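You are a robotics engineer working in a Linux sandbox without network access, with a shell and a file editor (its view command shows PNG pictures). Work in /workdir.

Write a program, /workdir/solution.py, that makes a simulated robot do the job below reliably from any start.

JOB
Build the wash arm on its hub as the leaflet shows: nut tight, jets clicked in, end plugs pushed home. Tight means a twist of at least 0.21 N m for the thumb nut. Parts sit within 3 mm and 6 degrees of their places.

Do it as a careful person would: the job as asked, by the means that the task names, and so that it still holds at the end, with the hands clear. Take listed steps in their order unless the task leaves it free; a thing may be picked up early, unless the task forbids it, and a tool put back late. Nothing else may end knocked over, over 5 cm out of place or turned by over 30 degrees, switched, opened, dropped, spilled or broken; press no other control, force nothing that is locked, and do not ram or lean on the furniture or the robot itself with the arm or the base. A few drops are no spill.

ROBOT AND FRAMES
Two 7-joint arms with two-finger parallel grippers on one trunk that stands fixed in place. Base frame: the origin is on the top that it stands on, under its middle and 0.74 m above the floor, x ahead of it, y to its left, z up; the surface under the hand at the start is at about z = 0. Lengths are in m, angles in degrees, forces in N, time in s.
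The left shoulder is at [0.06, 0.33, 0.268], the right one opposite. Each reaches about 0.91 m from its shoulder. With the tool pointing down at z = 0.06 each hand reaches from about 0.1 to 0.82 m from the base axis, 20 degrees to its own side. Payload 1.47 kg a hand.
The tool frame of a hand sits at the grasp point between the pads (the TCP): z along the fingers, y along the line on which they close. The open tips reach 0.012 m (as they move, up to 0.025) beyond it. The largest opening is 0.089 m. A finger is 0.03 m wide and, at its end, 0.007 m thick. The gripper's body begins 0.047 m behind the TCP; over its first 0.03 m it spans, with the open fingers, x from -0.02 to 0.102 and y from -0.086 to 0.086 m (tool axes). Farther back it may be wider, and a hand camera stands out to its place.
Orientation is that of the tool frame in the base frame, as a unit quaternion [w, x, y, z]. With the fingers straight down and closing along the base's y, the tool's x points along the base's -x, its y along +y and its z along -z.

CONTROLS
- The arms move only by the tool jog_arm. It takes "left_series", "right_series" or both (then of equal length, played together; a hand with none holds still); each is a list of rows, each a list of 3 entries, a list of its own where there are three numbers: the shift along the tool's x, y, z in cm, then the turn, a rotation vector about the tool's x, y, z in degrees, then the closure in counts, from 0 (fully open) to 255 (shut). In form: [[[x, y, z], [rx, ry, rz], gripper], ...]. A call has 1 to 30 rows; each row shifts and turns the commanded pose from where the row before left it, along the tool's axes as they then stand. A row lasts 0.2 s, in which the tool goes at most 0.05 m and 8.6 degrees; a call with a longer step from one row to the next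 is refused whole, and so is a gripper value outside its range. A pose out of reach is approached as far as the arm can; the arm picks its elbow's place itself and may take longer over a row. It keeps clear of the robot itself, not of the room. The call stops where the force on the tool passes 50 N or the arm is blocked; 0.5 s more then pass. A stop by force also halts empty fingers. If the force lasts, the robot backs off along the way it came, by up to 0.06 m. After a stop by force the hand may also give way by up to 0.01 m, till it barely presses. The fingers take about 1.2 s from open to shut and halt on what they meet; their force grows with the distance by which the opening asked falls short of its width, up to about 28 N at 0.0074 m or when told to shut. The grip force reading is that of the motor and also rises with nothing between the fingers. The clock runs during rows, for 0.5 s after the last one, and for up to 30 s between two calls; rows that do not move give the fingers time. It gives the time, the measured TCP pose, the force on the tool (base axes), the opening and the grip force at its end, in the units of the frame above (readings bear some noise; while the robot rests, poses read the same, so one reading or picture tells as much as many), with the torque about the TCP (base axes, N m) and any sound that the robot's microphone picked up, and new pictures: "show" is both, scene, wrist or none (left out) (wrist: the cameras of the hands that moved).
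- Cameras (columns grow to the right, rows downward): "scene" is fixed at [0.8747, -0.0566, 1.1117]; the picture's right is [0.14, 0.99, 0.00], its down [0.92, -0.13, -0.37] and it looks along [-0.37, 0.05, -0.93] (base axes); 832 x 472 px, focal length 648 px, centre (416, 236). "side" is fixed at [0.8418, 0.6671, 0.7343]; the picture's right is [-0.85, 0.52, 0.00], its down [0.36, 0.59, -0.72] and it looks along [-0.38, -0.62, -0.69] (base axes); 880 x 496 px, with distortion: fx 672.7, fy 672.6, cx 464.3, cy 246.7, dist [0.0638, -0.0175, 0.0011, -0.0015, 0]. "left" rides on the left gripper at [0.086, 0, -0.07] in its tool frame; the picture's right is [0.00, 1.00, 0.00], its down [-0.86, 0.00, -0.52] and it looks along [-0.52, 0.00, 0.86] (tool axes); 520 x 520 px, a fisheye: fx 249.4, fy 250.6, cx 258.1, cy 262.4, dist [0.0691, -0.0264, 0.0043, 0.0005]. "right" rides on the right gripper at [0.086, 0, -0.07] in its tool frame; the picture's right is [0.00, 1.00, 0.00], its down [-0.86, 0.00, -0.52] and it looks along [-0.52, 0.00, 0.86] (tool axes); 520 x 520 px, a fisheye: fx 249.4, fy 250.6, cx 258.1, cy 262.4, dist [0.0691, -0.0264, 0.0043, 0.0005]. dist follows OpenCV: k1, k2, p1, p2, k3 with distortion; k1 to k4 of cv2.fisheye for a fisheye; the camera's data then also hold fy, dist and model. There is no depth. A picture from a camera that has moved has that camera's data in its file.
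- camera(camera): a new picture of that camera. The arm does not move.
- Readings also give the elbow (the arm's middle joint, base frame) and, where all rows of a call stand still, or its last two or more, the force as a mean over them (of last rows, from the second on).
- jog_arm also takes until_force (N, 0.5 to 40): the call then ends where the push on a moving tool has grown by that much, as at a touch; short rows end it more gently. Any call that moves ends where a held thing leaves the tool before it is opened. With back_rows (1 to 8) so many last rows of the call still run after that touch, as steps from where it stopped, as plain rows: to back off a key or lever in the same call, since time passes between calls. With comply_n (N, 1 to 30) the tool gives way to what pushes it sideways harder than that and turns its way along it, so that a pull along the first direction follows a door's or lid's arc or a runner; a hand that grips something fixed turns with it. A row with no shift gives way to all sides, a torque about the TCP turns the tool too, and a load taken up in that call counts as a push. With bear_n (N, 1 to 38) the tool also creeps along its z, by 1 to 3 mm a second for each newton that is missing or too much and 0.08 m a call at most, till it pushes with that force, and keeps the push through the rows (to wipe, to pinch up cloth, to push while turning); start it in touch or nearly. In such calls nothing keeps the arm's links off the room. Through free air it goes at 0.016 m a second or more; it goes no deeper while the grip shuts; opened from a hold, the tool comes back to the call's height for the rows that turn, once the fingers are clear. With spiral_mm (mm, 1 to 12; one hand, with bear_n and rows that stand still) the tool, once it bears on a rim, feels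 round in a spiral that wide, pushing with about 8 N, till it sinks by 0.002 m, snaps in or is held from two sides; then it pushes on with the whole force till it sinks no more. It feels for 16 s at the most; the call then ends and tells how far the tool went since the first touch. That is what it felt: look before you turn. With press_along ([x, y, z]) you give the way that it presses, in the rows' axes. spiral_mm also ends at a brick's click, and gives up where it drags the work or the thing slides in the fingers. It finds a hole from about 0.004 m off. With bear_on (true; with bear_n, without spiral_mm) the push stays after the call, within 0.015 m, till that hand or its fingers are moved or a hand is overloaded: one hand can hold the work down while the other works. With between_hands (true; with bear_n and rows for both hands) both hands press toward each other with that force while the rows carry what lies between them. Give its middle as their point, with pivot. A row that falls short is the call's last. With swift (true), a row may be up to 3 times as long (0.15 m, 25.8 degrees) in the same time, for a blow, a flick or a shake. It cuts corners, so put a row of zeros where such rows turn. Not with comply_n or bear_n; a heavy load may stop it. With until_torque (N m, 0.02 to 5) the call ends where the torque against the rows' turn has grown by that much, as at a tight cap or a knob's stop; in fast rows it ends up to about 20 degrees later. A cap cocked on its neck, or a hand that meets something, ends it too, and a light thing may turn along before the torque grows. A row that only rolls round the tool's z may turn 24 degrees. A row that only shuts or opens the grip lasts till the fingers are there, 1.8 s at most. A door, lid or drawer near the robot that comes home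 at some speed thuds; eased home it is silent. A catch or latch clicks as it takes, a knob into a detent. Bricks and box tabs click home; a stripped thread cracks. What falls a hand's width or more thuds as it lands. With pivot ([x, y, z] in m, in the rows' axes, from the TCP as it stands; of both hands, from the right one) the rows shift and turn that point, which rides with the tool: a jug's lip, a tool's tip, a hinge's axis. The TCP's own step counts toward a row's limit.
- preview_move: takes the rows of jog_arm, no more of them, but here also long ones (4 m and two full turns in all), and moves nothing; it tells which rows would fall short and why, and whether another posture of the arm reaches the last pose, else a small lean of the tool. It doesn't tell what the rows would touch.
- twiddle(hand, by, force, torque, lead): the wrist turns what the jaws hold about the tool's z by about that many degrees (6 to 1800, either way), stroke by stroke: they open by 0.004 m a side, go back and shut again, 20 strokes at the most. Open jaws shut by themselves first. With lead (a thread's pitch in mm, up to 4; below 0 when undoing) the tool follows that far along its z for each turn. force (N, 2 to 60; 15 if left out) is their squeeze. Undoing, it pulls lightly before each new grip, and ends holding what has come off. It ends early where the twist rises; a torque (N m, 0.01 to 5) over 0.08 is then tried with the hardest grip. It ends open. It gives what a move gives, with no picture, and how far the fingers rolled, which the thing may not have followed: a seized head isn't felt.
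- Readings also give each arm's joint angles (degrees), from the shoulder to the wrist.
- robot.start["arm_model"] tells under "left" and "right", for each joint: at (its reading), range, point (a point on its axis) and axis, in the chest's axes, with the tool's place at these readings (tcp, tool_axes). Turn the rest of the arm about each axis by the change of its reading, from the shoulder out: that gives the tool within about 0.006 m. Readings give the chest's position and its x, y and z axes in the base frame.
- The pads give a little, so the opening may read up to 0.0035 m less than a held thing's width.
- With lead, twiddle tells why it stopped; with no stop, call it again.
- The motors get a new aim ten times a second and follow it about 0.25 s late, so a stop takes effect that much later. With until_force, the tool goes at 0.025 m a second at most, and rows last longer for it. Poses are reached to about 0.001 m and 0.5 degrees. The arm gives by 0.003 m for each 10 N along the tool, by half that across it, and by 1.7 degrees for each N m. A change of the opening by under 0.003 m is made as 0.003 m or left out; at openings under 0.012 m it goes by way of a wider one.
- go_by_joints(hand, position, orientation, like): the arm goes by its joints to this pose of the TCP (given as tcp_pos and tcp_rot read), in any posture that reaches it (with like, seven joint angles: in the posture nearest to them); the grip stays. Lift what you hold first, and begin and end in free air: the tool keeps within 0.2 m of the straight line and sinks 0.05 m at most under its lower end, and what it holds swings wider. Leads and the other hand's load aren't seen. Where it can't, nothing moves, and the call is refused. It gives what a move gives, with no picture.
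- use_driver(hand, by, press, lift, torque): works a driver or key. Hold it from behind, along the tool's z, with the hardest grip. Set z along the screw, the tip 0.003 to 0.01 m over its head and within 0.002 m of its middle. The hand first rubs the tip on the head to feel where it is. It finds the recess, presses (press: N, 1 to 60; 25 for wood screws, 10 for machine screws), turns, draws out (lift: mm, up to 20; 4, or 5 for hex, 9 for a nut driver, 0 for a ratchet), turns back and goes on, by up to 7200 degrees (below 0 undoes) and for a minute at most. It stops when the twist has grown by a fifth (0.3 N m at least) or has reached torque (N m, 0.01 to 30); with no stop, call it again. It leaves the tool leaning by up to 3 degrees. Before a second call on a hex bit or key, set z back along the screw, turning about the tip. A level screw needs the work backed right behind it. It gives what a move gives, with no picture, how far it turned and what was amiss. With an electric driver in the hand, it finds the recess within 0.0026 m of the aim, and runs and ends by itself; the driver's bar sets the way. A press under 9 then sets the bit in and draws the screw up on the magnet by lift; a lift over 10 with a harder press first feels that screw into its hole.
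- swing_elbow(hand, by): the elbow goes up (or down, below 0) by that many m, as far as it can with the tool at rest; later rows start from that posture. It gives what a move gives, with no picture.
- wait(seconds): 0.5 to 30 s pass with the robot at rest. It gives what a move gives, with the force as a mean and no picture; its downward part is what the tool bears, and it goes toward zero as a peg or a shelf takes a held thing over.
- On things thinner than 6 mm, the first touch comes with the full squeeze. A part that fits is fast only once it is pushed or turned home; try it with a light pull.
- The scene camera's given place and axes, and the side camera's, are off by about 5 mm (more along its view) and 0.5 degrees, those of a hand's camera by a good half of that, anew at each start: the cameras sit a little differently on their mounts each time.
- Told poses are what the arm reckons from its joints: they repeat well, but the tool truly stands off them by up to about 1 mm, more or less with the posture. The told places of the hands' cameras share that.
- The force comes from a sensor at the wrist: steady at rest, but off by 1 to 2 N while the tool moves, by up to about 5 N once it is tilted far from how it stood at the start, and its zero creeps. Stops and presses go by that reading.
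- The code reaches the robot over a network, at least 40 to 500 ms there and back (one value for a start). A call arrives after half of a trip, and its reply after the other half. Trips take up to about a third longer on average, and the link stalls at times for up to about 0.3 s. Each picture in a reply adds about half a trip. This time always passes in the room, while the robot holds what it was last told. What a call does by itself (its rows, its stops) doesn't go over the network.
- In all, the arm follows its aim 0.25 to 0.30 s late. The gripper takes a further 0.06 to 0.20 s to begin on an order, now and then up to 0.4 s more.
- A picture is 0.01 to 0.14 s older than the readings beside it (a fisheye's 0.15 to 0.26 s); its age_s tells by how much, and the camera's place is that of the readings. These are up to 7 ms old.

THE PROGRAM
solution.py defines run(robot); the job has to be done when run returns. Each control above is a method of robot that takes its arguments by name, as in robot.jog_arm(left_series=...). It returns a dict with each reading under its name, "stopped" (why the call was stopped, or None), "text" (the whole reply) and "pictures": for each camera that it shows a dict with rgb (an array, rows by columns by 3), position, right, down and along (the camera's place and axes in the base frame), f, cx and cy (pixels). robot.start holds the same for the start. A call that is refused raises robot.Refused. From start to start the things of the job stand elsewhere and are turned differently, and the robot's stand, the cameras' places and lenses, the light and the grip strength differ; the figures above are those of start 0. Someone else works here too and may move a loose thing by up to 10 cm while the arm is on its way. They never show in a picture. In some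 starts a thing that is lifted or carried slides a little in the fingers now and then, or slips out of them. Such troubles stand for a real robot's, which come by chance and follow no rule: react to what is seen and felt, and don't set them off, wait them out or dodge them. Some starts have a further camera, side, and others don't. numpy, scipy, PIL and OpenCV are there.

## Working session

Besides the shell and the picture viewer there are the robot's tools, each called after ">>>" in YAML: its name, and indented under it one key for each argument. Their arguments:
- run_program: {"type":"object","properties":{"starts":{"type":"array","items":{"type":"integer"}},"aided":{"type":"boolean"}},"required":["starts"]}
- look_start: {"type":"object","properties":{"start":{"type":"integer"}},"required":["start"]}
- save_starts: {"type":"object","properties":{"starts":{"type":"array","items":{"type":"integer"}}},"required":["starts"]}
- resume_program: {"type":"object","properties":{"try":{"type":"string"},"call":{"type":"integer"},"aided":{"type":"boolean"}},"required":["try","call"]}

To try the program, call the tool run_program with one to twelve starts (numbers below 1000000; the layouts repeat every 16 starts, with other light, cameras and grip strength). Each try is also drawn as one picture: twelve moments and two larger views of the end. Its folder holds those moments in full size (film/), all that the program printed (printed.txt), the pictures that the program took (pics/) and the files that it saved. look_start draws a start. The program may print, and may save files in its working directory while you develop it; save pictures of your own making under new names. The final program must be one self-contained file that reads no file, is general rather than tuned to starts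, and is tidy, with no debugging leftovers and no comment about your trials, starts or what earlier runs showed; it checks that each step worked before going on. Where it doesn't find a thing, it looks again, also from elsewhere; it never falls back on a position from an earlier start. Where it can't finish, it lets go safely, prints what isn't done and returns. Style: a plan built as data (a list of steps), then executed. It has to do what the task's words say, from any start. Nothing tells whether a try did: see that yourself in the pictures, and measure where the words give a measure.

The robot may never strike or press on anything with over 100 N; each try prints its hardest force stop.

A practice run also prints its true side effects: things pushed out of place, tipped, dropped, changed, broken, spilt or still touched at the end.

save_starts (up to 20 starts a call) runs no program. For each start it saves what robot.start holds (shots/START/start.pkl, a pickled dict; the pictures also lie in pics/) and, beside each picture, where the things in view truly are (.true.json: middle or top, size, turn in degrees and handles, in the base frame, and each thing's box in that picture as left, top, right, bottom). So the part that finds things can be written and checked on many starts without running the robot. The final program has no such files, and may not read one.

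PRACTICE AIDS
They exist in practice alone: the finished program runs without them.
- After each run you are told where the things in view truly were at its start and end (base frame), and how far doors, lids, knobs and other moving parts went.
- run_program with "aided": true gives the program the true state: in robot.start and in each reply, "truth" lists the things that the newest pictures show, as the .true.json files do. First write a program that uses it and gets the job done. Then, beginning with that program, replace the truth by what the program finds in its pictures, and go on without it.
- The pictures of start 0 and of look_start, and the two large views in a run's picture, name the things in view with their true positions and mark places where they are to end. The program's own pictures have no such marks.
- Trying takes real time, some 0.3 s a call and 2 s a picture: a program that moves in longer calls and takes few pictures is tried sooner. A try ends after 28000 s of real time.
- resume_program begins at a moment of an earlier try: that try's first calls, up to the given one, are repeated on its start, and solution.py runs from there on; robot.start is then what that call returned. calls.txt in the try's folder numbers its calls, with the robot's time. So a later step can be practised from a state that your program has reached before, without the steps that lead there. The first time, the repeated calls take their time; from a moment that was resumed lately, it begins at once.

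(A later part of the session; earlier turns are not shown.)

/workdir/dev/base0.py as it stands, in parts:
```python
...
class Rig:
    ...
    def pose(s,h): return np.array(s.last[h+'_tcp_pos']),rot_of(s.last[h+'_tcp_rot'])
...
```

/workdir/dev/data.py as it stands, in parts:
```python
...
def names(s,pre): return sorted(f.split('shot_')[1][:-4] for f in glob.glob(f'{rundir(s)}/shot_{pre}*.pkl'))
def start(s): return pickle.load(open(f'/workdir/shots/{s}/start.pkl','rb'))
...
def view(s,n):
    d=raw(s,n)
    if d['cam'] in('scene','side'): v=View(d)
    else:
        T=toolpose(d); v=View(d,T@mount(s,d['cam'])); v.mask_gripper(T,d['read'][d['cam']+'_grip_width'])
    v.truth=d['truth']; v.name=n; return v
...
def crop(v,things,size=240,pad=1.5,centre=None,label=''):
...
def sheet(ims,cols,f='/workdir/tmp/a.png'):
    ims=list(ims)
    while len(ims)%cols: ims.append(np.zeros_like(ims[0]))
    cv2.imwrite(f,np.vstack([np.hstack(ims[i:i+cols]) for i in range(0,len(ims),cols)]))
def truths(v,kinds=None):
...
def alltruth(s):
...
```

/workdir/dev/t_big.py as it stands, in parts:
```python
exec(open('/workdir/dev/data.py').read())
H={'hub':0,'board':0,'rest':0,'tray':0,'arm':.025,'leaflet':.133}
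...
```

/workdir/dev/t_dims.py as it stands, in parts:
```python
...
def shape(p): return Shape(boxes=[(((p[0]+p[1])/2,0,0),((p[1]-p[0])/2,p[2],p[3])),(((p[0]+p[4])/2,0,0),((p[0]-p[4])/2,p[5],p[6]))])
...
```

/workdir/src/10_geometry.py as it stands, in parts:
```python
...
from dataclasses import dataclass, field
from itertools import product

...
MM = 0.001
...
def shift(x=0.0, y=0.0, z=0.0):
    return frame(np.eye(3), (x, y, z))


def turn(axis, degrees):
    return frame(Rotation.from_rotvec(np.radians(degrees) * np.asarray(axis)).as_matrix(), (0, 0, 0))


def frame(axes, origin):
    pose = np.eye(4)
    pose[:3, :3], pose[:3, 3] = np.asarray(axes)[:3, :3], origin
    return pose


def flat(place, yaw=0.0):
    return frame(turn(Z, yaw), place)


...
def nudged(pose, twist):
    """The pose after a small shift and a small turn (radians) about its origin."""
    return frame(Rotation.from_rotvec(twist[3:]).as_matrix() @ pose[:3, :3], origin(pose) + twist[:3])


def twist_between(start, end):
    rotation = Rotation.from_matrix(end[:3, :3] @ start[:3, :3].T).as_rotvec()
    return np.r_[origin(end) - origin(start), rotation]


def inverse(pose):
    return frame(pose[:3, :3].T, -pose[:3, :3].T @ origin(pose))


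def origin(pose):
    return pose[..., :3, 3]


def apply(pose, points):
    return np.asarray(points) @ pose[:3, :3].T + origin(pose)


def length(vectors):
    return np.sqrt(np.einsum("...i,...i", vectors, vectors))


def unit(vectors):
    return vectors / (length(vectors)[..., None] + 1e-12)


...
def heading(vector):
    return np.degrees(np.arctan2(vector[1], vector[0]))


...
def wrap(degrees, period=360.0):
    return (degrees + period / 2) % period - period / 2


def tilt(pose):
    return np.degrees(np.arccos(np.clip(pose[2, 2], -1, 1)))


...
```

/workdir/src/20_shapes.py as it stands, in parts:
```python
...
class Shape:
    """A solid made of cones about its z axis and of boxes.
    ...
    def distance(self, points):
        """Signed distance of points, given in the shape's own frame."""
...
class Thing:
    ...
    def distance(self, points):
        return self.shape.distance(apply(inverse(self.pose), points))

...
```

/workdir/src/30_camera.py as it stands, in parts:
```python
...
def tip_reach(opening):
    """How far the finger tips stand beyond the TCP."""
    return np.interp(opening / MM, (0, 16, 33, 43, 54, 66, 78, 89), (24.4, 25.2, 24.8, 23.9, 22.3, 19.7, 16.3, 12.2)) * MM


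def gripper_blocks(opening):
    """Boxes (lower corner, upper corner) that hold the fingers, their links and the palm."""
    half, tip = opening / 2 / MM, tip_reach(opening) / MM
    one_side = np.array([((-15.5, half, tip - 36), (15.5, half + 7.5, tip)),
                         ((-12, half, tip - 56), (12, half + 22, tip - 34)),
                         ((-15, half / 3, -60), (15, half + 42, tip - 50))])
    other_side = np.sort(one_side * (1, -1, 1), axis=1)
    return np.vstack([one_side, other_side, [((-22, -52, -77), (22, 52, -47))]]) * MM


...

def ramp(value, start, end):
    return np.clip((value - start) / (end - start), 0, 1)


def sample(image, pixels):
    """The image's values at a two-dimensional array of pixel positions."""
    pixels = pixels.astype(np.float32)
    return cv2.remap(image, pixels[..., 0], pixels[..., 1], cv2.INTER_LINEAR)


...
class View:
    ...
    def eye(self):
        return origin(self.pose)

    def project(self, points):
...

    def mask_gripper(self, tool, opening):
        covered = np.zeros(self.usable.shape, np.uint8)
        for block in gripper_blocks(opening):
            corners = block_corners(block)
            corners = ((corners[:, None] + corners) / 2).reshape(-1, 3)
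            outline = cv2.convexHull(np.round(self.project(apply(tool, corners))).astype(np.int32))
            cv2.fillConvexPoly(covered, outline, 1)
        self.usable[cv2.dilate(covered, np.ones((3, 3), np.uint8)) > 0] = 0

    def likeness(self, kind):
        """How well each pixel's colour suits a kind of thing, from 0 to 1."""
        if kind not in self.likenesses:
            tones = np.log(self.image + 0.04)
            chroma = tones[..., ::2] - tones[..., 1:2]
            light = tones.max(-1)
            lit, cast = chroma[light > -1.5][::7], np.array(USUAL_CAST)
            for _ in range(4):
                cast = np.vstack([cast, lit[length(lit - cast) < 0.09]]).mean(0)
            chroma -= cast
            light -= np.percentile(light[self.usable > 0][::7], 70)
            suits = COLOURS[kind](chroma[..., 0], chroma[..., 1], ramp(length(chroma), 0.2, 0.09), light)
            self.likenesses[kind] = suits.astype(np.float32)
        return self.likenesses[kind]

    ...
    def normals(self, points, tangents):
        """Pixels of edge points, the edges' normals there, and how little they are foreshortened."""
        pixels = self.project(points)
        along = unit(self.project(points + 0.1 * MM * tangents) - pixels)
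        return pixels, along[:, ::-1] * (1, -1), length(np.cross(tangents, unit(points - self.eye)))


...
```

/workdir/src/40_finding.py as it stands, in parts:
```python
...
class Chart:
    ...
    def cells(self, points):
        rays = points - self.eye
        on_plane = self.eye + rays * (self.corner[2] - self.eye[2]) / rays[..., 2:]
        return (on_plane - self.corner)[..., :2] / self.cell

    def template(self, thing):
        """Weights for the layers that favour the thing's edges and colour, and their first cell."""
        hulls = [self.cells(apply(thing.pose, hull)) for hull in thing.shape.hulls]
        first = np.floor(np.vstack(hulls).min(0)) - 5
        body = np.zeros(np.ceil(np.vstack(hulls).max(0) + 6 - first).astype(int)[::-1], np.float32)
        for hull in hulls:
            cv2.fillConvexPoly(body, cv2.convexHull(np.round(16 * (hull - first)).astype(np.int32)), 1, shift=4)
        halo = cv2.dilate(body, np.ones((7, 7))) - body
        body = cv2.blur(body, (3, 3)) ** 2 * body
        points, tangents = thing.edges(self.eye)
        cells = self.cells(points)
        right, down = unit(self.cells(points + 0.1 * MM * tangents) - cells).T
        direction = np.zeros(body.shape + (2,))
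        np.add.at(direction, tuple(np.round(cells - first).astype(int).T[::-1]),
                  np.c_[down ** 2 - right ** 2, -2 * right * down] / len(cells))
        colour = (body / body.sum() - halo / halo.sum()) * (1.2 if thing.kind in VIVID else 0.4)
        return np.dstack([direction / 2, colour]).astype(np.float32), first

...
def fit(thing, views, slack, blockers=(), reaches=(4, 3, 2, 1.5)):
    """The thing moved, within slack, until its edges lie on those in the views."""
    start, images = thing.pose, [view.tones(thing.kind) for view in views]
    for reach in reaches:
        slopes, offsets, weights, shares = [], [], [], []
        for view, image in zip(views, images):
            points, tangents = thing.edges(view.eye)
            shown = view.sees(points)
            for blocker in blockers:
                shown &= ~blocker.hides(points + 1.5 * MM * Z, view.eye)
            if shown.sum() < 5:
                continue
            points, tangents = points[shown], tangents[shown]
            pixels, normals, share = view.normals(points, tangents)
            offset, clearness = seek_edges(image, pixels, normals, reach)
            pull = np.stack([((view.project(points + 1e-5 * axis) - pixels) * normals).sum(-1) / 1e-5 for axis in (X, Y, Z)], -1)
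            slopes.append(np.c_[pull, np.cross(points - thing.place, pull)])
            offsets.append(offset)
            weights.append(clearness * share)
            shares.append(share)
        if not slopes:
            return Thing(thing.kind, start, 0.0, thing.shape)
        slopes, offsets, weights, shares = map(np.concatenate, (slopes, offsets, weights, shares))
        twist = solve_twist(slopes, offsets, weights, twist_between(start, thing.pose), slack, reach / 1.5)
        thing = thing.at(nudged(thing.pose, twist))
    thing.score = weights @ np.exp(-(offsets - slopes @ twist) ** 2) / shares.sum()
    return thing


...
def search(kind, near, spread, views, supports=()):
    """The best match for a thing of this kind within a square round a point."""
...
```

View /workdir/tmp/a.png

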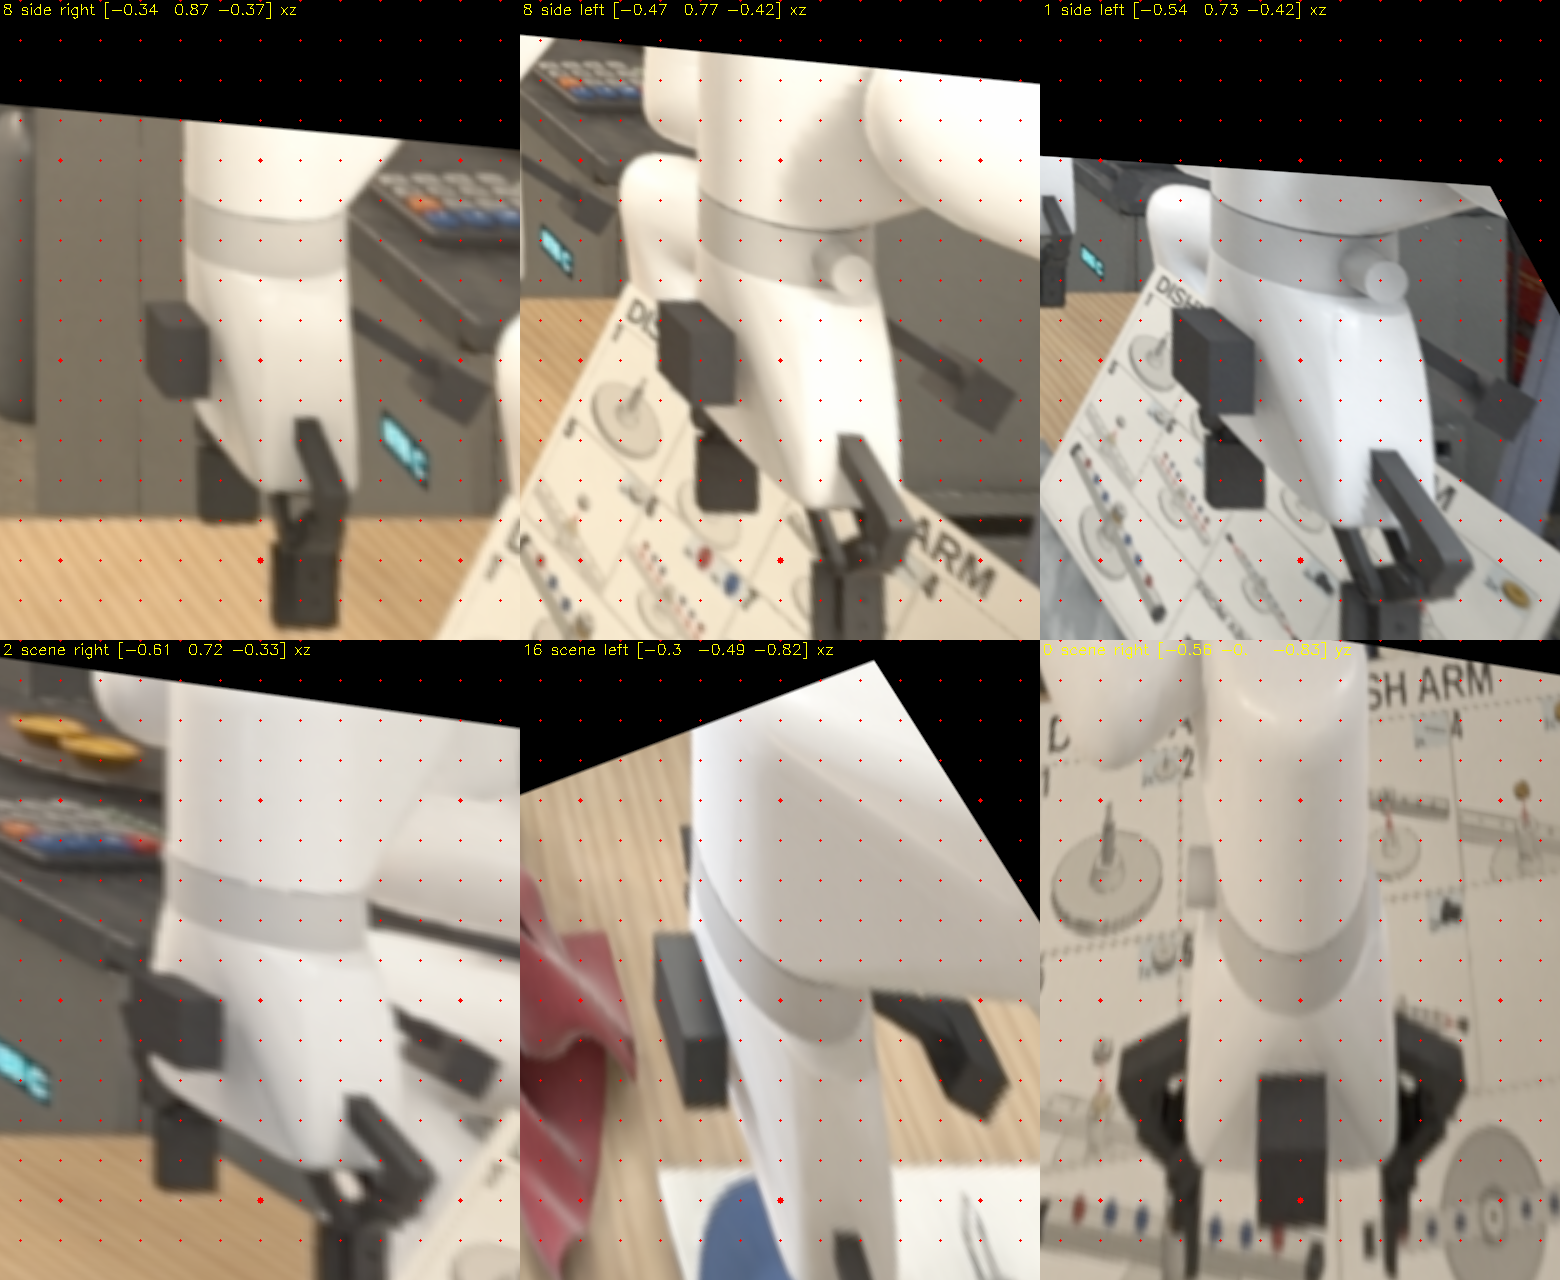

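```bash
cd /workdir && export OMP_NUM_THREADS=1 OPENBLAS_NUM_THREADS=1
python3 - <<'E'
s=open('src/30_camera.py').read()
a=s.index('def gripper_blocks'); b=s.index('def ramp')
s=s[:a]+'''@lru_cache(maxsize=None)
def gripper_shapes(opening_mm):
    """The fingers with their links and the palm, and the rest of the hand with its camera."""
    def block(lower, upper):
        return np.add(lower, upper) / 2, np.abs(np.subtract(upper, lower)) / 2

    half, tip = opening_mm / 2, tip_reach(opening_mm * MM) / MM
    finger = [((-15, half, tip - 36), (15, half + 7.5, tip)), ((-12, half, tip - 56), (12, half + 22, tip - 34)),
              ((-15, half / 3, -60), (15, half + 42, tip - 50))]
    front = [np.multiply(corners, (1, side, 1)) for corners in finger for side in (-1, 1)]
    front.append(((-22, -52, -77), (22, 52, -47)))
    back = [((-34, -52, -150), (34, 52, -77)), ((-40, -50, -280), (40, 56, -150)), ((-54, -18, -127), (-28, 18, -83)),
            ((30, -10, -125), (90, 10, -85)), ((76, -18, -100), (116, 18, -62))]
    return (Shape(boxes=[block(*corners) for corners in front], spacing=4),
            Shape(boxes=[block(*corners) for corners in back], spacing=12))


def gripper(tool, opening):
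    return [Thing("gripper", tool, shape=shape) for shape in gripper_shapes(round(opening / MM))]


'''+s[b:]
a=s.index('    def mask_gripper'); b=s.index('    def likeness')
s=s[:a]+'''    def mask(self, hulls):
        """Leaves out what lies behind convex solids, each given by its corners."""
        covered = np.zeros(self.usable.shape, np.uint8)
        for corners in hulls:
            pixels = self.project((corners[:, None] + corners).reshape(-1, 3) / 2)
            cv2.fillConvexPoly(covered, cv2.convexHull(np.round(pixels).astype(np.int32)), 1)
        self.usable[cv2.dilate(covered, np.ones((5, 5), np.uint8)) > 0] = 0

'''+s[b:]
open('src/30_camera.py','w').write(s)
s=open('src/10_geometry.py').read()
s=s.replace("from itertools import product","from functools import lru_cache\nfrom itertools import product")
s=s.replace('''def inverse(pose):''','''def between(start, end, step, degrees):
    """Poses on the straight way from start to end, no further apart than the step and the angle."""
    twist = twist_between(start, end)
    count = int(max(length(twist[:3]) / step, np.degrees(length(twist[3:])) / degrees)) + 1
    return [nudged(start, twist * (index + 1) / count) for index in range(count)]


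def inverse(pose):''')
open('src/10_geometry.py','w').write(s)
s=open('src/20_shapes.py').read()
s=s.rstrip()+'''

    def hulls(self):
        return [apply(self.pose, hull) for hull in self.shape.hulls]

    def points(self):
        return apply(self.pose, self.shape.points)


def clearance(movers, obstacles, enough=0.03):
    """The least gap between two groups of things, as far as it is under what is enough."""
    for mover, obstacle in product(movers, obstacles):
        if mover.distance(obstacle.place) - obstacle.shape.radius < enough:
            enough = min(enough, obstacle.distance(mover.points()).min(), mover.distance(obstacle.points()).min())
    return enough


'''
open('src/20_shapes.py','w').write(s)
s=open('src/40_finding.py').read()
s=s.replace("[self.cells(apply(thing.pose, hull)) for hull in thing.shape.hulls]","[self.cells(hull) for hull in thing.hulls()]")
open('src/40_finding.py','w').write(s)
s=open('dev/data.py').read()
s=s.replace("v.mask_gripper(T,d['read'][d['cam']+'_grip_width'])","v.mask(gripper(T,d['read'][d['cam']+'_grip_width'])[0].hulls())")
open('dev/data.py','w').write(s)
E
cat > src/50_kinematics.py <<'E'
# ---------------------------------------------------------------- an arm's joints

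class Linkage:
    """The kinematics of one arm. Postures are arrays of seven joint angles in radians."""

    def __init__(self, start, side):
        model = start["arm_model"][side]
        chest = frame(np.transpose(start["chest axes"]), start["chest position"])
        self.rest = np.radians(model["at"])
        self.points = apply(chest, model["point"])
        self.axes = unit(np.array(model["axis"]) @ chest[:3, :3].T)
        self.tool = chest @ frame(Rotation.from_matrix(np.transpose(model["tool_axes"])).as_matrix(), model["tcp"])
        self.lower, self.upper = np.radians(np.add(model["range"], (8, -8))).T
        self.upper[3] = np.radians(142)
        self.shoulder = self.points[0]

    def forward(self, postures):
        """For each posture the tool's pose, and a point and an axis of each joint."""
        carried = np.tile(np.eye(4), (len(postures), 1, 1))
        points, axes = [], []
        for angle, point, axis in zip((postures - self.rest).T, self.points, self.axes):
            points.append(carried[:, :3, :3] @ point + origin(carried))
            axes.append(carried[:, :3, :3] @ axis)
            joint = np.tile(np.eye(4), (len(postures), 1, 1))
            joint[:, :3, :3] = Rotation.from_rotvec(angle[:, None] * axis).as_matrix()
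            joint[:, :3, 3] = point - joint[:, :3, :3] @ point
            carried = carried @ joint
        return carried @ self.tool, np.stack(points, 1), np.stack(axes, 1)

    def solve(self, pose, postures, ease=0.0, rounds=12):
        """Each posture led to the pose, easing toward an upright elbow; and which of them got there."""
        for remaining in reversed(range(rounds)):
            tools, points, axes = self.forward(postures)
            spin = Rotation.from_matrix(pose[:3, :3] @ tools[:, :3, :3].transpose(0, 2, 1)).as_rotvec()
            error = np.c_[origin(pose) - origin(tools), 0.2 * spin]
            slopes = np.concatenate([np.cross(axes, origin(tools)[:, None] - points), 0.2 * axes], -1)
            drift = -ease * (remaining > 5) * postures * (0, 0, 1, 0, 0.05, 0, 0.03)
            wanted = error - np.einsum("nji,nj->ni", slopes, drift)
            gram = slopes.transpose(0, 2, 1) @ slopes + 1e-4 * np.eye(6)
            step = drift + (slopes @ np.linalg.solve(gram, wanted[..., None]))[..., 0]
            step /= np.maximum(1, np.abs(step).max(1, keepdims=True) / 0.5)
            postures = np.clip(postures + step, self.lower, self.upper)
        return postures, length(error) < 0.5 * MM

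    def postures(self, pose):
        """The distinct postures that reach a pose, the easiest first."""
        if length(apply(pose, -0.247 * Z) - self.shoulder) > 0.72:
            return np.zeros((0, 7))
        swing = heading(apply(pose, -0.247 * Z) - self.shoulder) * self.axes[0, 2]
        seeds = [(swing, 10, 0, 80, roll, bend, spin)
                 for roll, bend in ((0, 70), (0, -50), (90, 80), (-90, 80), (90, -60), (-90, -60)) for spin in (-110, 0, 110)]
        postures, reached = self.solve(pose, np.radians(seeds), ease=0.3, rounds=28)
        postures = postures[reached]
        postures = postures[np.unique(np.round(2 * postures), axis=0, return_index=True)[1]]
        return postures[np.argsort(self.strain(postures))]

    def strain(self, postures):
        """Grows as joints near the ends of their travel."""
        return (((2 * postures - self.lower - self.upper) / (self.upper - self.lower)) ** 4).sum(-1)

    def balls(self, postures):
        """Centres of balls of LINK_RADIUS that hold the links from the shoulder to the wrist."""
        _, points, axes = self.forward(postures)
        shoulder, _, bend, elbow, wrist, _, flange = points.transpose(1, 0, 2)
        forearm = wrist + 0.7 * axes[:, 4] * ((elbow - wrist) * axes[:, 4]).sum(-1, keepdims=True)
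        balls = [*np.linspace(shoulder, bend, 6), elbow, *np.linspace(forearm, wrist, 5), flange]
        balls += [points[:, joint] + side * bulge * axes[:, joint] for joint, bulge in ((3, 0.06), (5, 0.035)) for side in (-1, 1)]
        return np.stack(balls, 1)


LINK_RADIUS = 0.06


def downward(place, yaw, pitch=0.0):
    """A tool pose with the fingers down and the camera toward yaw; pitch lifts the camera's side."""
    return flat(place, yaw) @ turn(X, 180) @ turn(Y, pitch)


E
cat > dev/t_reach.py <<'E'
exec(open('/workdir/dev/data.py').read())
LEAF=Shape(boxes=[((0,0,-40),(156,212,42))],spacing=20); TRAY=Shape(boxes=[((0,0,15),(155,75,15)),((-60,0,80),(95,70,80))],spacing=20)
for s in eval(sys.argv[1]):
    st=start(s); K={h:Linkage(st,h) for h in('left','right')}; T={t.kind:t for t in truths(alltruth(s))}
    lf=T.get('leaflet'); lp,ly=(lf.place,lf.yaw-90) if lf else (np.array([.105,-.66,.133]),-13)
    obs=[Thing('leaflet',flat(lp,ly)@shift(.02)@turn(Y,60),shape=LEAF),T['board'],T['hub'],Thing('tray',flat(T['board'].place+[-.195,.27,0]),shape=TRAY)]+truths(alltruth(s),['plug'])
    def ok(h,pose,w,extra=(),gap=.006):
        g=gripper(pose,w)
        if clearance(g,obs)<gap or clearance(g[1:],extra)<gap or clearance(g[:1],extra)<0.001: return None
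        P=K[h].postures(pose)
        if not len(P): return None
        B=K[h].balls(P); c=np.minimum(B[...,2],np.min([o.distance(B) for o in obs],0)).min(1)-LINK_RADIUS
        return P[c>.01][0] if (c>.01).any() else None
    print('start',s,T['hub'].place)
    for yaw in range(15,180,15):
        A=Thing('arm',flat(T['hub'].place+.055*Z,yaw))
        if clearance([A],obs[:1])<.01: continue
        row=''
        for x in(-130,-89,-48,48,89,130):
            hole=apply(A.pose,np.array([x,0,11])*MM)
            for h in K:
                n=0
                for a in(-120,-90,-60,60,90,120):
                    p=downward(hole+.021*Z,yaw+a,86)@shift(0,0,-.019)
                    n+=ok(h,p,.026,[A]) is not None
                row+=str(n)
            row+=' '
        row+=' plug '
        for sg in(-1,1):
            e=apply(A.pose,[sg*.22,0,.017])
            for h in K: row+=''.join(h[0] if ok(h,downward(e,yaw+a+(180 if sg>0 else 0)),.04) is not None else '.' for a in(0,180))
            row+=''.join(h[0].upper() if any(ok(h,downward(apply(A.pose,[sg*.19,0,0]),yaw+(180 if sg>0 else 0),p)@shift(0,0,-.024),0) is not None for p in(0,25,45,60)) else '.' for h in K)+' '
        print('  ',yaw,row,flush=True)
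E
timeout 560 python3 dev/t_reach.py '[0,2,4,12]' > tmp/o1.txt & timeout 560 python3 dev/t_reach.py '[7,13,15,10]' > tmp/o2.txt; wait; paste tmp/o1.txt tmp/o2.txt
```

```text
start 0 [ 0.42 -0.09  0.  ]	start 7 [0.46 0.07 0.  ]
   45 02 03 02 01 12 13  plug ...... ll.rL. 	   15 02 13 02 22 22 22  plug .....R ll..L. 
   60 02 03 02 02 01 01  plug ll..L. llrrLR 	   30 02 02 02 11 12 22  plug l...L. ll..L. 
   75 02 02 02 00 01 01  plug ll..LR llrrLR 	   45 03 03 02 11 11 12  plug ll..L. ll..L. 
   90 02 01 01 10 11 10  plug ....LR llrrLR 	   60 02 02 02 00 01 01  plug ll..L. ll..L. 
   105 11 11 01 10 20 20  plug ..rr.R ..rrLR 	   75 02 01 01 00 01 00  plug ll.rLR ll..L. 
   120 10 10 00 20 20 20  plug ..rr.R ..rr.R 	   90 11 11 01 10 10 10  plug llrrLR l...L. 
   135 12 21 10 20 30 20  plug ..rr.R .....R 	   105 10 10 00 20 20 20  plug llrrLR ..rrLR 
   150 21 21 12 10 20 20  plug ..rr.R ...... 	   120 30 11 10 20 30 30  plug llrrLR ..rr.R 
start 2 [ 0.54 -0.13  0.  ]	   135 21 21 21 20 30 30  plug .lrr.R ..rr.R 
   15 13 23 13 21 23 23  plug ll..L. ...... 	   150 32 31 11 10 21 20  plug .lrr.R ..r..R 
   30 14 15 03 22 23 22  plug ll..L. ...... 	   165 22 42 22 11 22 11  plug llrrLR .....R 
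   45 04 13 03 11 23 12  plug ll..L. ll..LR 	start 13 [ 0.42 -0.58  0.  ]
   60 03 03 01 01 23 23  plug .....R llrrLR 	   15 01 01 02 01 03 03  plug ...... ..rr.R 
   75 02 02 01 12 12 11  plug ..rr.R llrrLR 	   30 01 01 01 01 02 02  plug .....R ..rr.R 
   90 20 20 00 00 10 10  plug ..rr.R llrrLR 	   45 00 00 00 00 02 02  plug ..rr.R ..rr.R 
   105 10 10 11 10 20 20  plug ..rr.R llrrLR 	   60 01 01 00 00 00 00  plug ..rr.R ..rr.R 
   120 02 11 01 10 11 21  plug ..rr.R llrrLR 	   75 01 01 00 01 01 11  plug ..rr.R ..rrLR 
   135 02 11 02 20 20 20  plug ..rr.R llrrLR 	   90 01 01 00 02 02 12  plug ..rr.R ....LR 
   150 12 12 12 20 22 31  plug ..rr.R llrrLR 	   105 01 01 01 02 02 02  plug ..rr.R ....LR 
   165 13 22 12 21 21 21  plug ..rr.R ll..L. 	   120 03 03 02 02 03 03  plug ..rr.R ....L. 
start 4 [0.54 0.02 0.  ]	   135 04 04 03 02 04 13  plug ...r.. ....L. 
   15 12 12 12 21 22 21  plug l.r.LR ....L. 	   150 04 04 04 01 03 12  plug ...r.. ...... 
   30 13 12 02 20 21 21  plug ll..LR ll..L. 	   165 05 05 03 02 02 02  plug ..rr.R ...... 
   45 02 02 02 10 11 10  plug ll..LR ll..L. 	start 15 [ 0.4  -0.49  0.  ]
   60 02 01 01 00 10 10  plug llrrLR ll..L. 	   30 01 01 11 11 22 12  plug ...... ..rr.R 
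   75 02 01 01 00 11 01  plug llrrLR ll..L. 	   45 01 01 01 10 12 22  plug ...... ..rr.R 
   90 00 00 00 00 10 10  plug llrrLR ll..L. 	   60 01 01 00 11 11 01  plug ..rr.R ..rrLR 
   105 22 21 10 10 20 20  plug ..rr.R ll..L. 	   75 01 01 01 11 12 12  plug ..rr.R ...rLR 
   120 31 32 10 10 30 30  plug ..rr.R ....LR 	   90 01 02 01 12 11 22  plug ..rr.R ll..LR 
   135 21 21 11 20 31 40  plug ..rr.R ..rr.R 	   105 02 02 01 02 12 11  plug ..rr.R l...LR 
   150 22 32 12 30 31 31  plug ...... ..rr.R 	   120 02 03 02 02 12 01  plug ..rr.R l...L. 
   165 22 32 12 21 21 22  plug ...... ..r..R 	   135 03 03 03 12 02 11  plug ..rr.R ll..L. 
start 12 [ 0.43 -0.05  0.  ]	   150 04 04 03 01 13 10  plug ...r.R ....L. 
   45 02 03 02 01 02 12  plug ....L. ll.rL. 	start 10 [ 0.48 -0.5   0.  ]
   60 03 03 02 01 02 01  plug ll..L. llrrLR 	   15 03 04 02 02 03 03  plug .....R ..rr.R 
   75 02 02 02 00 01 01  plug ll..LR llrrLR 	   30 02 02 01 01 03 03  plug .....R ..rr.R 
   90 01 01 01 10 11 11  plug ....LR llrrLR 	   45 01 01 01 01 02 22  plug ..rr.R ..rr.R 
   105 00 11 01 10 21 20  plug ..rr.R ..rrLR 	   60 00 00 00 00 11 11  plug ..rr.R ..rr.R 
   120 10 10 01 20 20 10  plug ..rr.R ..rr.R 	   75 00 00 00 10 10 10  plug ..rr.R ..rrLR 
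   135 12 11 10 20 20 20  plug ..rr.R .....R 	   90 02 02 01 11 11 01  plug ..rr.R ..rrLR 
	   105 03 03 01 01 11 12  plug ..rr.R ll..LR 
	   120 04 03 02 02 04 12  plug ..rr.R l...LR 
	   135 04 05 03 03 14 14  plug ..rr.R ....L. 
	   150 04 04 03 13 15 14  plug ...r.. ....L. 
	   165 04 04 03 13 24 14  plug ...r.. ...... 
```

```bash
cd /workdir && export OMP_NUM_THREADS=1 OPENBLAS_NUM_THREADS=1; python3 - <<'E'
exec(open('/workdir/dev/data.py').read())
K=Linkage(start(0),'right')
for a in (-3,5,10,15,20,25,30,40,60,90,120,150,170,181):
    _,p,_=K.forward(np.radians([[0,0,0,a,0,0,0]])); print(a,round(length(p[0,4]-p[0,0]),4),end=' | ')
E
```

```text
-3 0.6324 | 5 0.641 | 10 0.6447 | 15 0.6473 | 20 0.6486 | 25 0.6487 | 30 0.6476 | 40 0.6417 | 60 0.6154 | 90 0.5416 | 120 0.4314 | 150 0.293 | 170 0.1908 | 181 0.134 | 
```

```bash
cd /workdir && export OMP_NUM_THREADS=1 OPENBLAS_NUM_THREADS=1; sed -i 's/self.upper\[3\] = np.radians(142)/self.lower[3] = np.radians(40)/' src/50_kinematics.py
sed -i 's/shown &= ~blocker.hides(points + 1.5 \* MM \* Z, view.eye)/shown \&= ~blocker.hides(points + 2 * MM * unit(view.eye - points), view.eye)/' src/40_finding.py
cat > dev/t_arm.py <<'E'
exec(open('/workdir/dev/data.py').read())
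ims=[];HO=[]
for s in range(16):
    V=[view(s,n) for n in names(s,'arm')]; t=[t for v in V for t in truths(v,['arm'])][0]
    t0=time.time(); f=search('arm',t.place+[.03,-.02,0],.06,V); sc=f.score
    f=fit(f,V,[5*MM]*3+[.1]*3,reaches=(12,8,5,3,2,1.5))
    hole=Shape(cones=[(-.2,4,0,4)],spacing=1); r=[]
    for x in(-130,-89,-48,48,89,130):
        g=fit(Thing('arm',f.pose@shift(x*MM,0,.011),shape=hole),V,[2*MM,2*MM,.3*MM]+[1e-4]*3); r.append(apply(inverse(f.pose),g.place)/MM if g.score>.4 else [np.nan]*3)
    HO.append(r)
    print(s,(f.place-t.place)/MM,f'yaw {wrap(heading(f.pose[:3,0])-t.yaw,180):.1f} tilt {tilt(f.pose):.1f}/{t.tilt} search {sc:.2f} fit {f.score:.2f}',end=' | ')
    if s in(0,5,9): ims+=[crop(V[1],[f],size=500,pad=.55)]
    for h in 'lr':
        V=[view(s,n) for n in names(s,'hub'+h)]; tt=[t for v in V for t in truths(v,['hub'])]
        if not tt: continue
        t=tt[-1]; f=search('hub',t.place+[.03,-.02,0],.06,V); sc=f.score; f=fit(f,V,[5*MM]*3+[.003]*3)
        print(h,(f.place-t.place)/MM,f'{sc:.2f} {f.score:.2f}',end=' ')
        if s in(0,5,9) and h=='r': ims+=[crop(V[0],[f],size=500,pad=.85,centre=f.place+.035*Z)]
    print()
print(np.nanmedian(HO,0),np.nanstd(HO,0))
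sheet(ims[::2]+ims[1::2],3)
E
timeout 560 python3 dev/t_arm.py
```

```text
0 [0.42 0.31 0.11] yaw -0.0 tilt 6.0/7 search 0.77 fit 0.73 | l [-0.61 -0.43 -1.58] 0.64 0.41 r [-1.24 -0.24 -1.31] 0.70 0.47 
1 [1.02 0.47 0.07] yaw -0.2 tilt 4.8/5 search 0.84 fit 0.66 | l [-0.9   0.22 -3.45] 0.54 0.49 r [-1.51 -0.24 -2.22] 0.52 0.35 
2 [ 0.39 -0.35  0.25] yaw 0.1 tilt 5.7/6 search 0.75 fit 0.69 | l [ 0.48  2.05 -1.42] 0.47 0.33 r [-0.34 -0.47 -1.71] 0.64 0.47 
3 [ 0.3  -0.05  0.02] yaw -0.5 tilt 4.5/5 search 0.56 fit 0.52 | r [-0.33  0.1  -1.71] 0.53 0.53 
4 [ 2.42 -0.11 -0.31] yaw 0.1 tilt 0.6/0 search 0.96 fit 0.55 | l [-1.69  0.97  1.91] 0.43 0.30 r [ 0.51 -0.49 -1.07] 0.60 0.38 
5 [-0.33 -0.34 -1.07] yaw -0.7 tilt 0.5/0 search 1.11 fit 0.77 | l [ 0.09 -0.07 -1.44] 0.79 0.57 r [ 0.51  0.01 -1.35] 0.60 0.52 
6 [ 0.65 -0.17 -0.4 ] yaw 0.0 tilt 4.8/5 search 0.73 fit 0.79 | l [-0.81 -1.04 -1.37] 0.68 0.43 r [ 0.27 -0.23 -1.63] 0.57 0.47 
7 [ 0.68  0.12 -0.12] yaw 0.3 tilt 0.6/0 search 1.24 fit 0.80 | l [-0.58 -0.23 -1.88] 0.64 0.50 r [-0.88 -0.8  -1.72] 0.60 0.39 
8 [ 1.05 -0.44  0.14] yaw 0.3 tilt 0.4/0 search 1.02 fit 0.61 | l [-0.46 -0.07 -1.82] 0.65 0.46 r [-0.42  0.1  -1.42] 0.66 0.44 
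9 [ 0.52  0.88 -0.11] yaw -0.0 tilt 0.6/0 search 0.72 fit 0.60 | l [ 0.79 -0.59 -1.06] 0.76 0.50 r [-0.36 -0.27 -1.75] 0.59 0.43 
10 [ 0.55 -0.86 -0.73] yaw -0.1 tilt 7.3/7 search 0.70 fit 0.64 | r [-0.24 -1.24 -2.45] 0.65 0.53 
11 [-1.41 -0.98 -0.16] yaw 0.3 tilt 5.3/5 search 0.69 fit 0.68 | r [-0.91  0.53 -0.94] 0.58 0.47 
12 [-0.71 -0.01  0.15] yaw 0.0 tilt 0.2/0 search 1.19 fit 0.72 | l [ 0.57 -0.2  -1.3 ] 0.77 0.50 r [-0.28  0.86 -1.36] 0.69 0.49 
13 [-0.14  0.25  0.02] yaw 0.4 tilt 7.6/8 search 0.75 fit 0.71 | r [ 0.1   1.07 -1.68] 0.68 0.51 
14 [ 0.19 -0.27 -0.52] yaw -0.1 tilt 0.8/0 search 1.07 fit 0.54 | l [-1.01  0.12 -1.83] 0.64 0.45 r [-0.37 -0.64 -1.78] 0.56 0.35 
15 [ 0.5  -0.4  -0.65] yaw 0.2 tilt 6.2/6 search 0.57 fit 0.65 | r [-2.05  0.11  1.54] 0.35 0.29 
[[-130.04   -0.01   11.  ]
 [ -89.1    -0.04   10.97]
 [ -48.11   -0.08   11.03]
 [  47.99   -0.01   11.05]
 [  89.     -0.07   11.01]
 [ 129.96   -0.05   11.05]] [[0.28 0.13 0.1 ]
 [0.2  0.19 0.06]
 [0.28 0.2  0.1 ]
 [0.11 0.17 0.13]
 [0.13 0.18 0.12]
 [0.26 0.13 0.12]]
```

View /workdir/tmp/a.png

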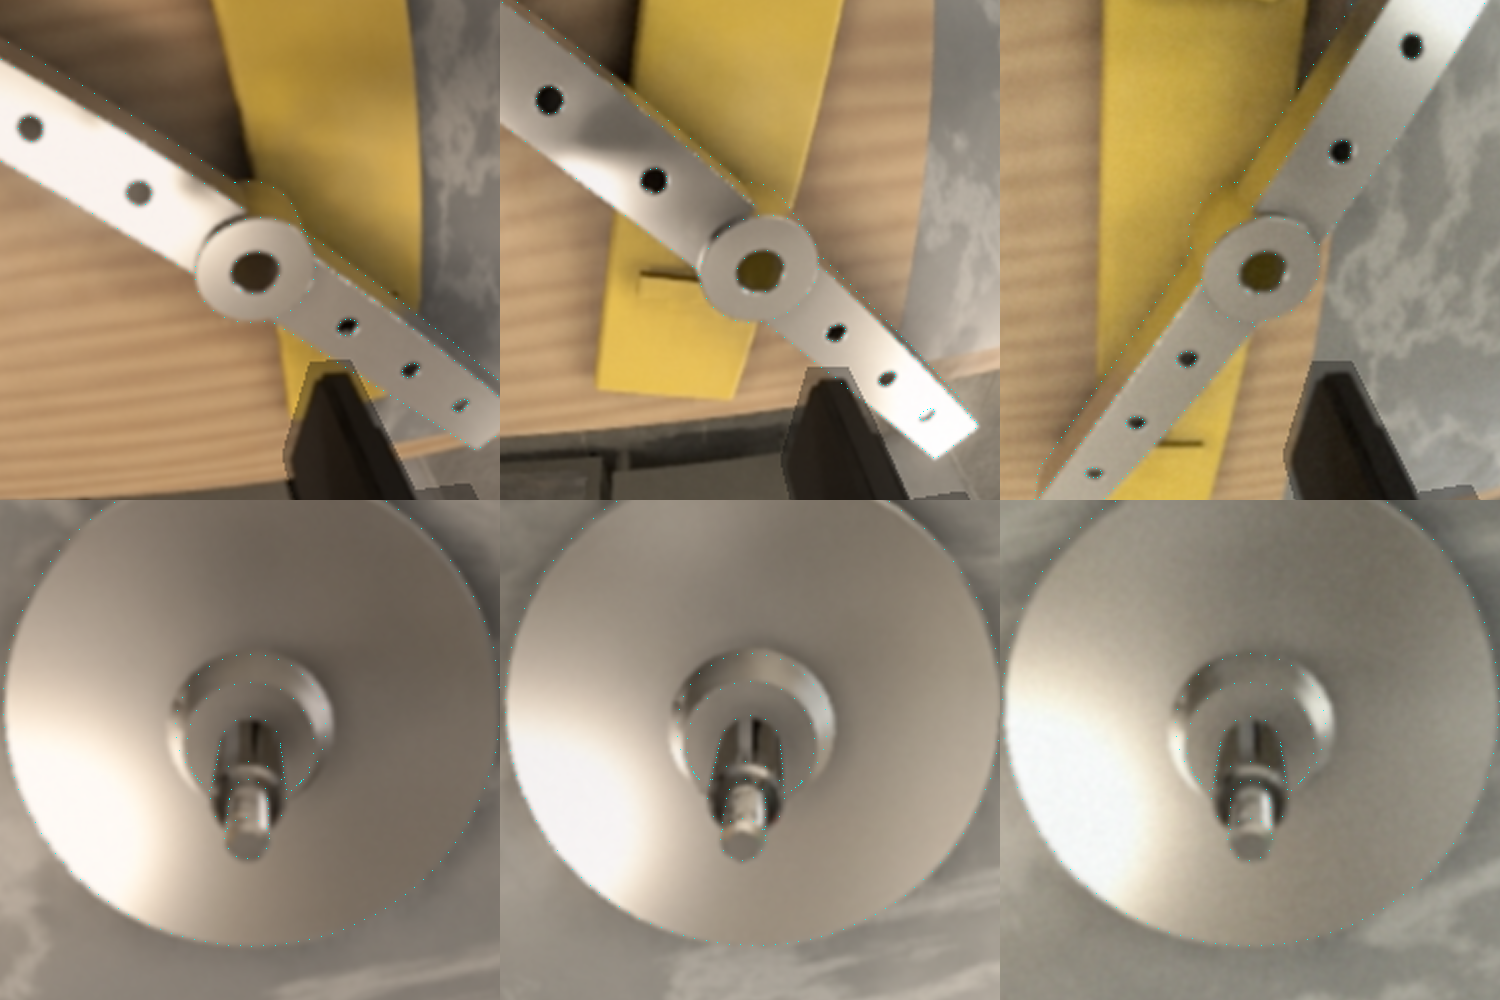

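```bash
cd /workdir && export OMP_NUM_THREADS=1 OPENBLAS_NUM_THREADS=1; cat > dev/t_hub.py <<'E'
exec(open('/workdir/dev/data.py').read())
from scipy.ndimage import maximum_filter
zones=[((-3,17),(68,79)),((8,36),(5,26)),((62,98),(1,11))]
acc=[0,0,0]; N=0
a=np.linspace(0,2*np.pi,48,endpoint=False); O=np.c_[np.cos(a),np.sin(a),0*a]
for s in (0,3,5,6,7,8,9,10,11,12,13,14):
    for h in 'lr':
        V=[view(s,n) for n in names(s,'hub'+h)]; tt=[t for v in V for t in truths(v,['hub'])]
        if not tt or (h=='l' and s in(3,10,11,13)): continue
        f=fit(tt[-1],V,[2*MM,2*MM,.01*MM]+[1e-5]*3); c=(f.place+tt[-1].place)/2
        for v in V:
            im=np.sqrt(v.image+.03); gy,gx=np.gradient(im,axis=(0,1)); m=np.dstack([(gx**2-gy**2).sum(-1),2*(gx*gy).sum(-1)]); m=(m/np.sqrt(length(m)[...,None]+1e-6)/(np.sqrt(length(m))[...,None]+.08)*v.usable[...,None]).astype(np.float32)
            for i,((z0,z1),(r0,r1)) in enumerate(zones):
                z,r=np.meshgrid(np.arange(z0,z1,.25),np.arange(r0,r1,.125),indexing='ij')
                P=c+(z.ravel()[:,None,None]*Z+r.ravel()[:,None,None]*O)*MM
                u=v.project(P); n=v.normals(P[len(P)//2+z.shape[1]//2],np.cross(Z,O))[1]
                acc[i]=acc[i]+(sample(m,u)*np.c_[n[:,0]**2-n[:,1]**2,2*n[:,0]*n[:,1]]).sum(-1).mean(1).reshape(z.shape)
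            N+=1
ims=[]
for A,((z0,z1),(r0,r1)) in zip(acc,zones):
    A=A/N; pk=np.argwhere((A==maximum_filter(A,5))&(A>.06)); print([(z0+.25*i,r0+.125*j,round(float(A[i,j]),2)) for i,j in pk.tolist()])
    im=cv2.resize((A/A.max()).clip(0,1)[::-1]*255,None,fx=2.5,fy=5,interpolation=cv2.INTER_CUBIC).clip(0,255).astype(np.uint8); ims.append(np.pad(im,((0,720-len(im)),(0,10))))
cv2.imwrite('tmp/a.png',cv2.applyColorMap(np.hstack(ims),cv2.COLORMAP_TURBO))
E
timeout 560 python3 dev/t_hub.py
```

```text
[(10.25, 74.625, 0.36), (16.75, 77.625, 0.09)]
[(10.75, 15.0, 0.09), (14.75, 24.0, 0.25), (23.5, 6.75, 0.23), (31.0, 8.0, 0.26), (31.5, 17.625, 0.22)]
[(70.5, 7.875, 0.3), (74.25, 4.25, 0.35), (75.0, 6.875, 0.32), (79.5, 6.125, 0.22), (93.0, 3.75, 0.23), (94.75, 3.0, 0.24)]
```

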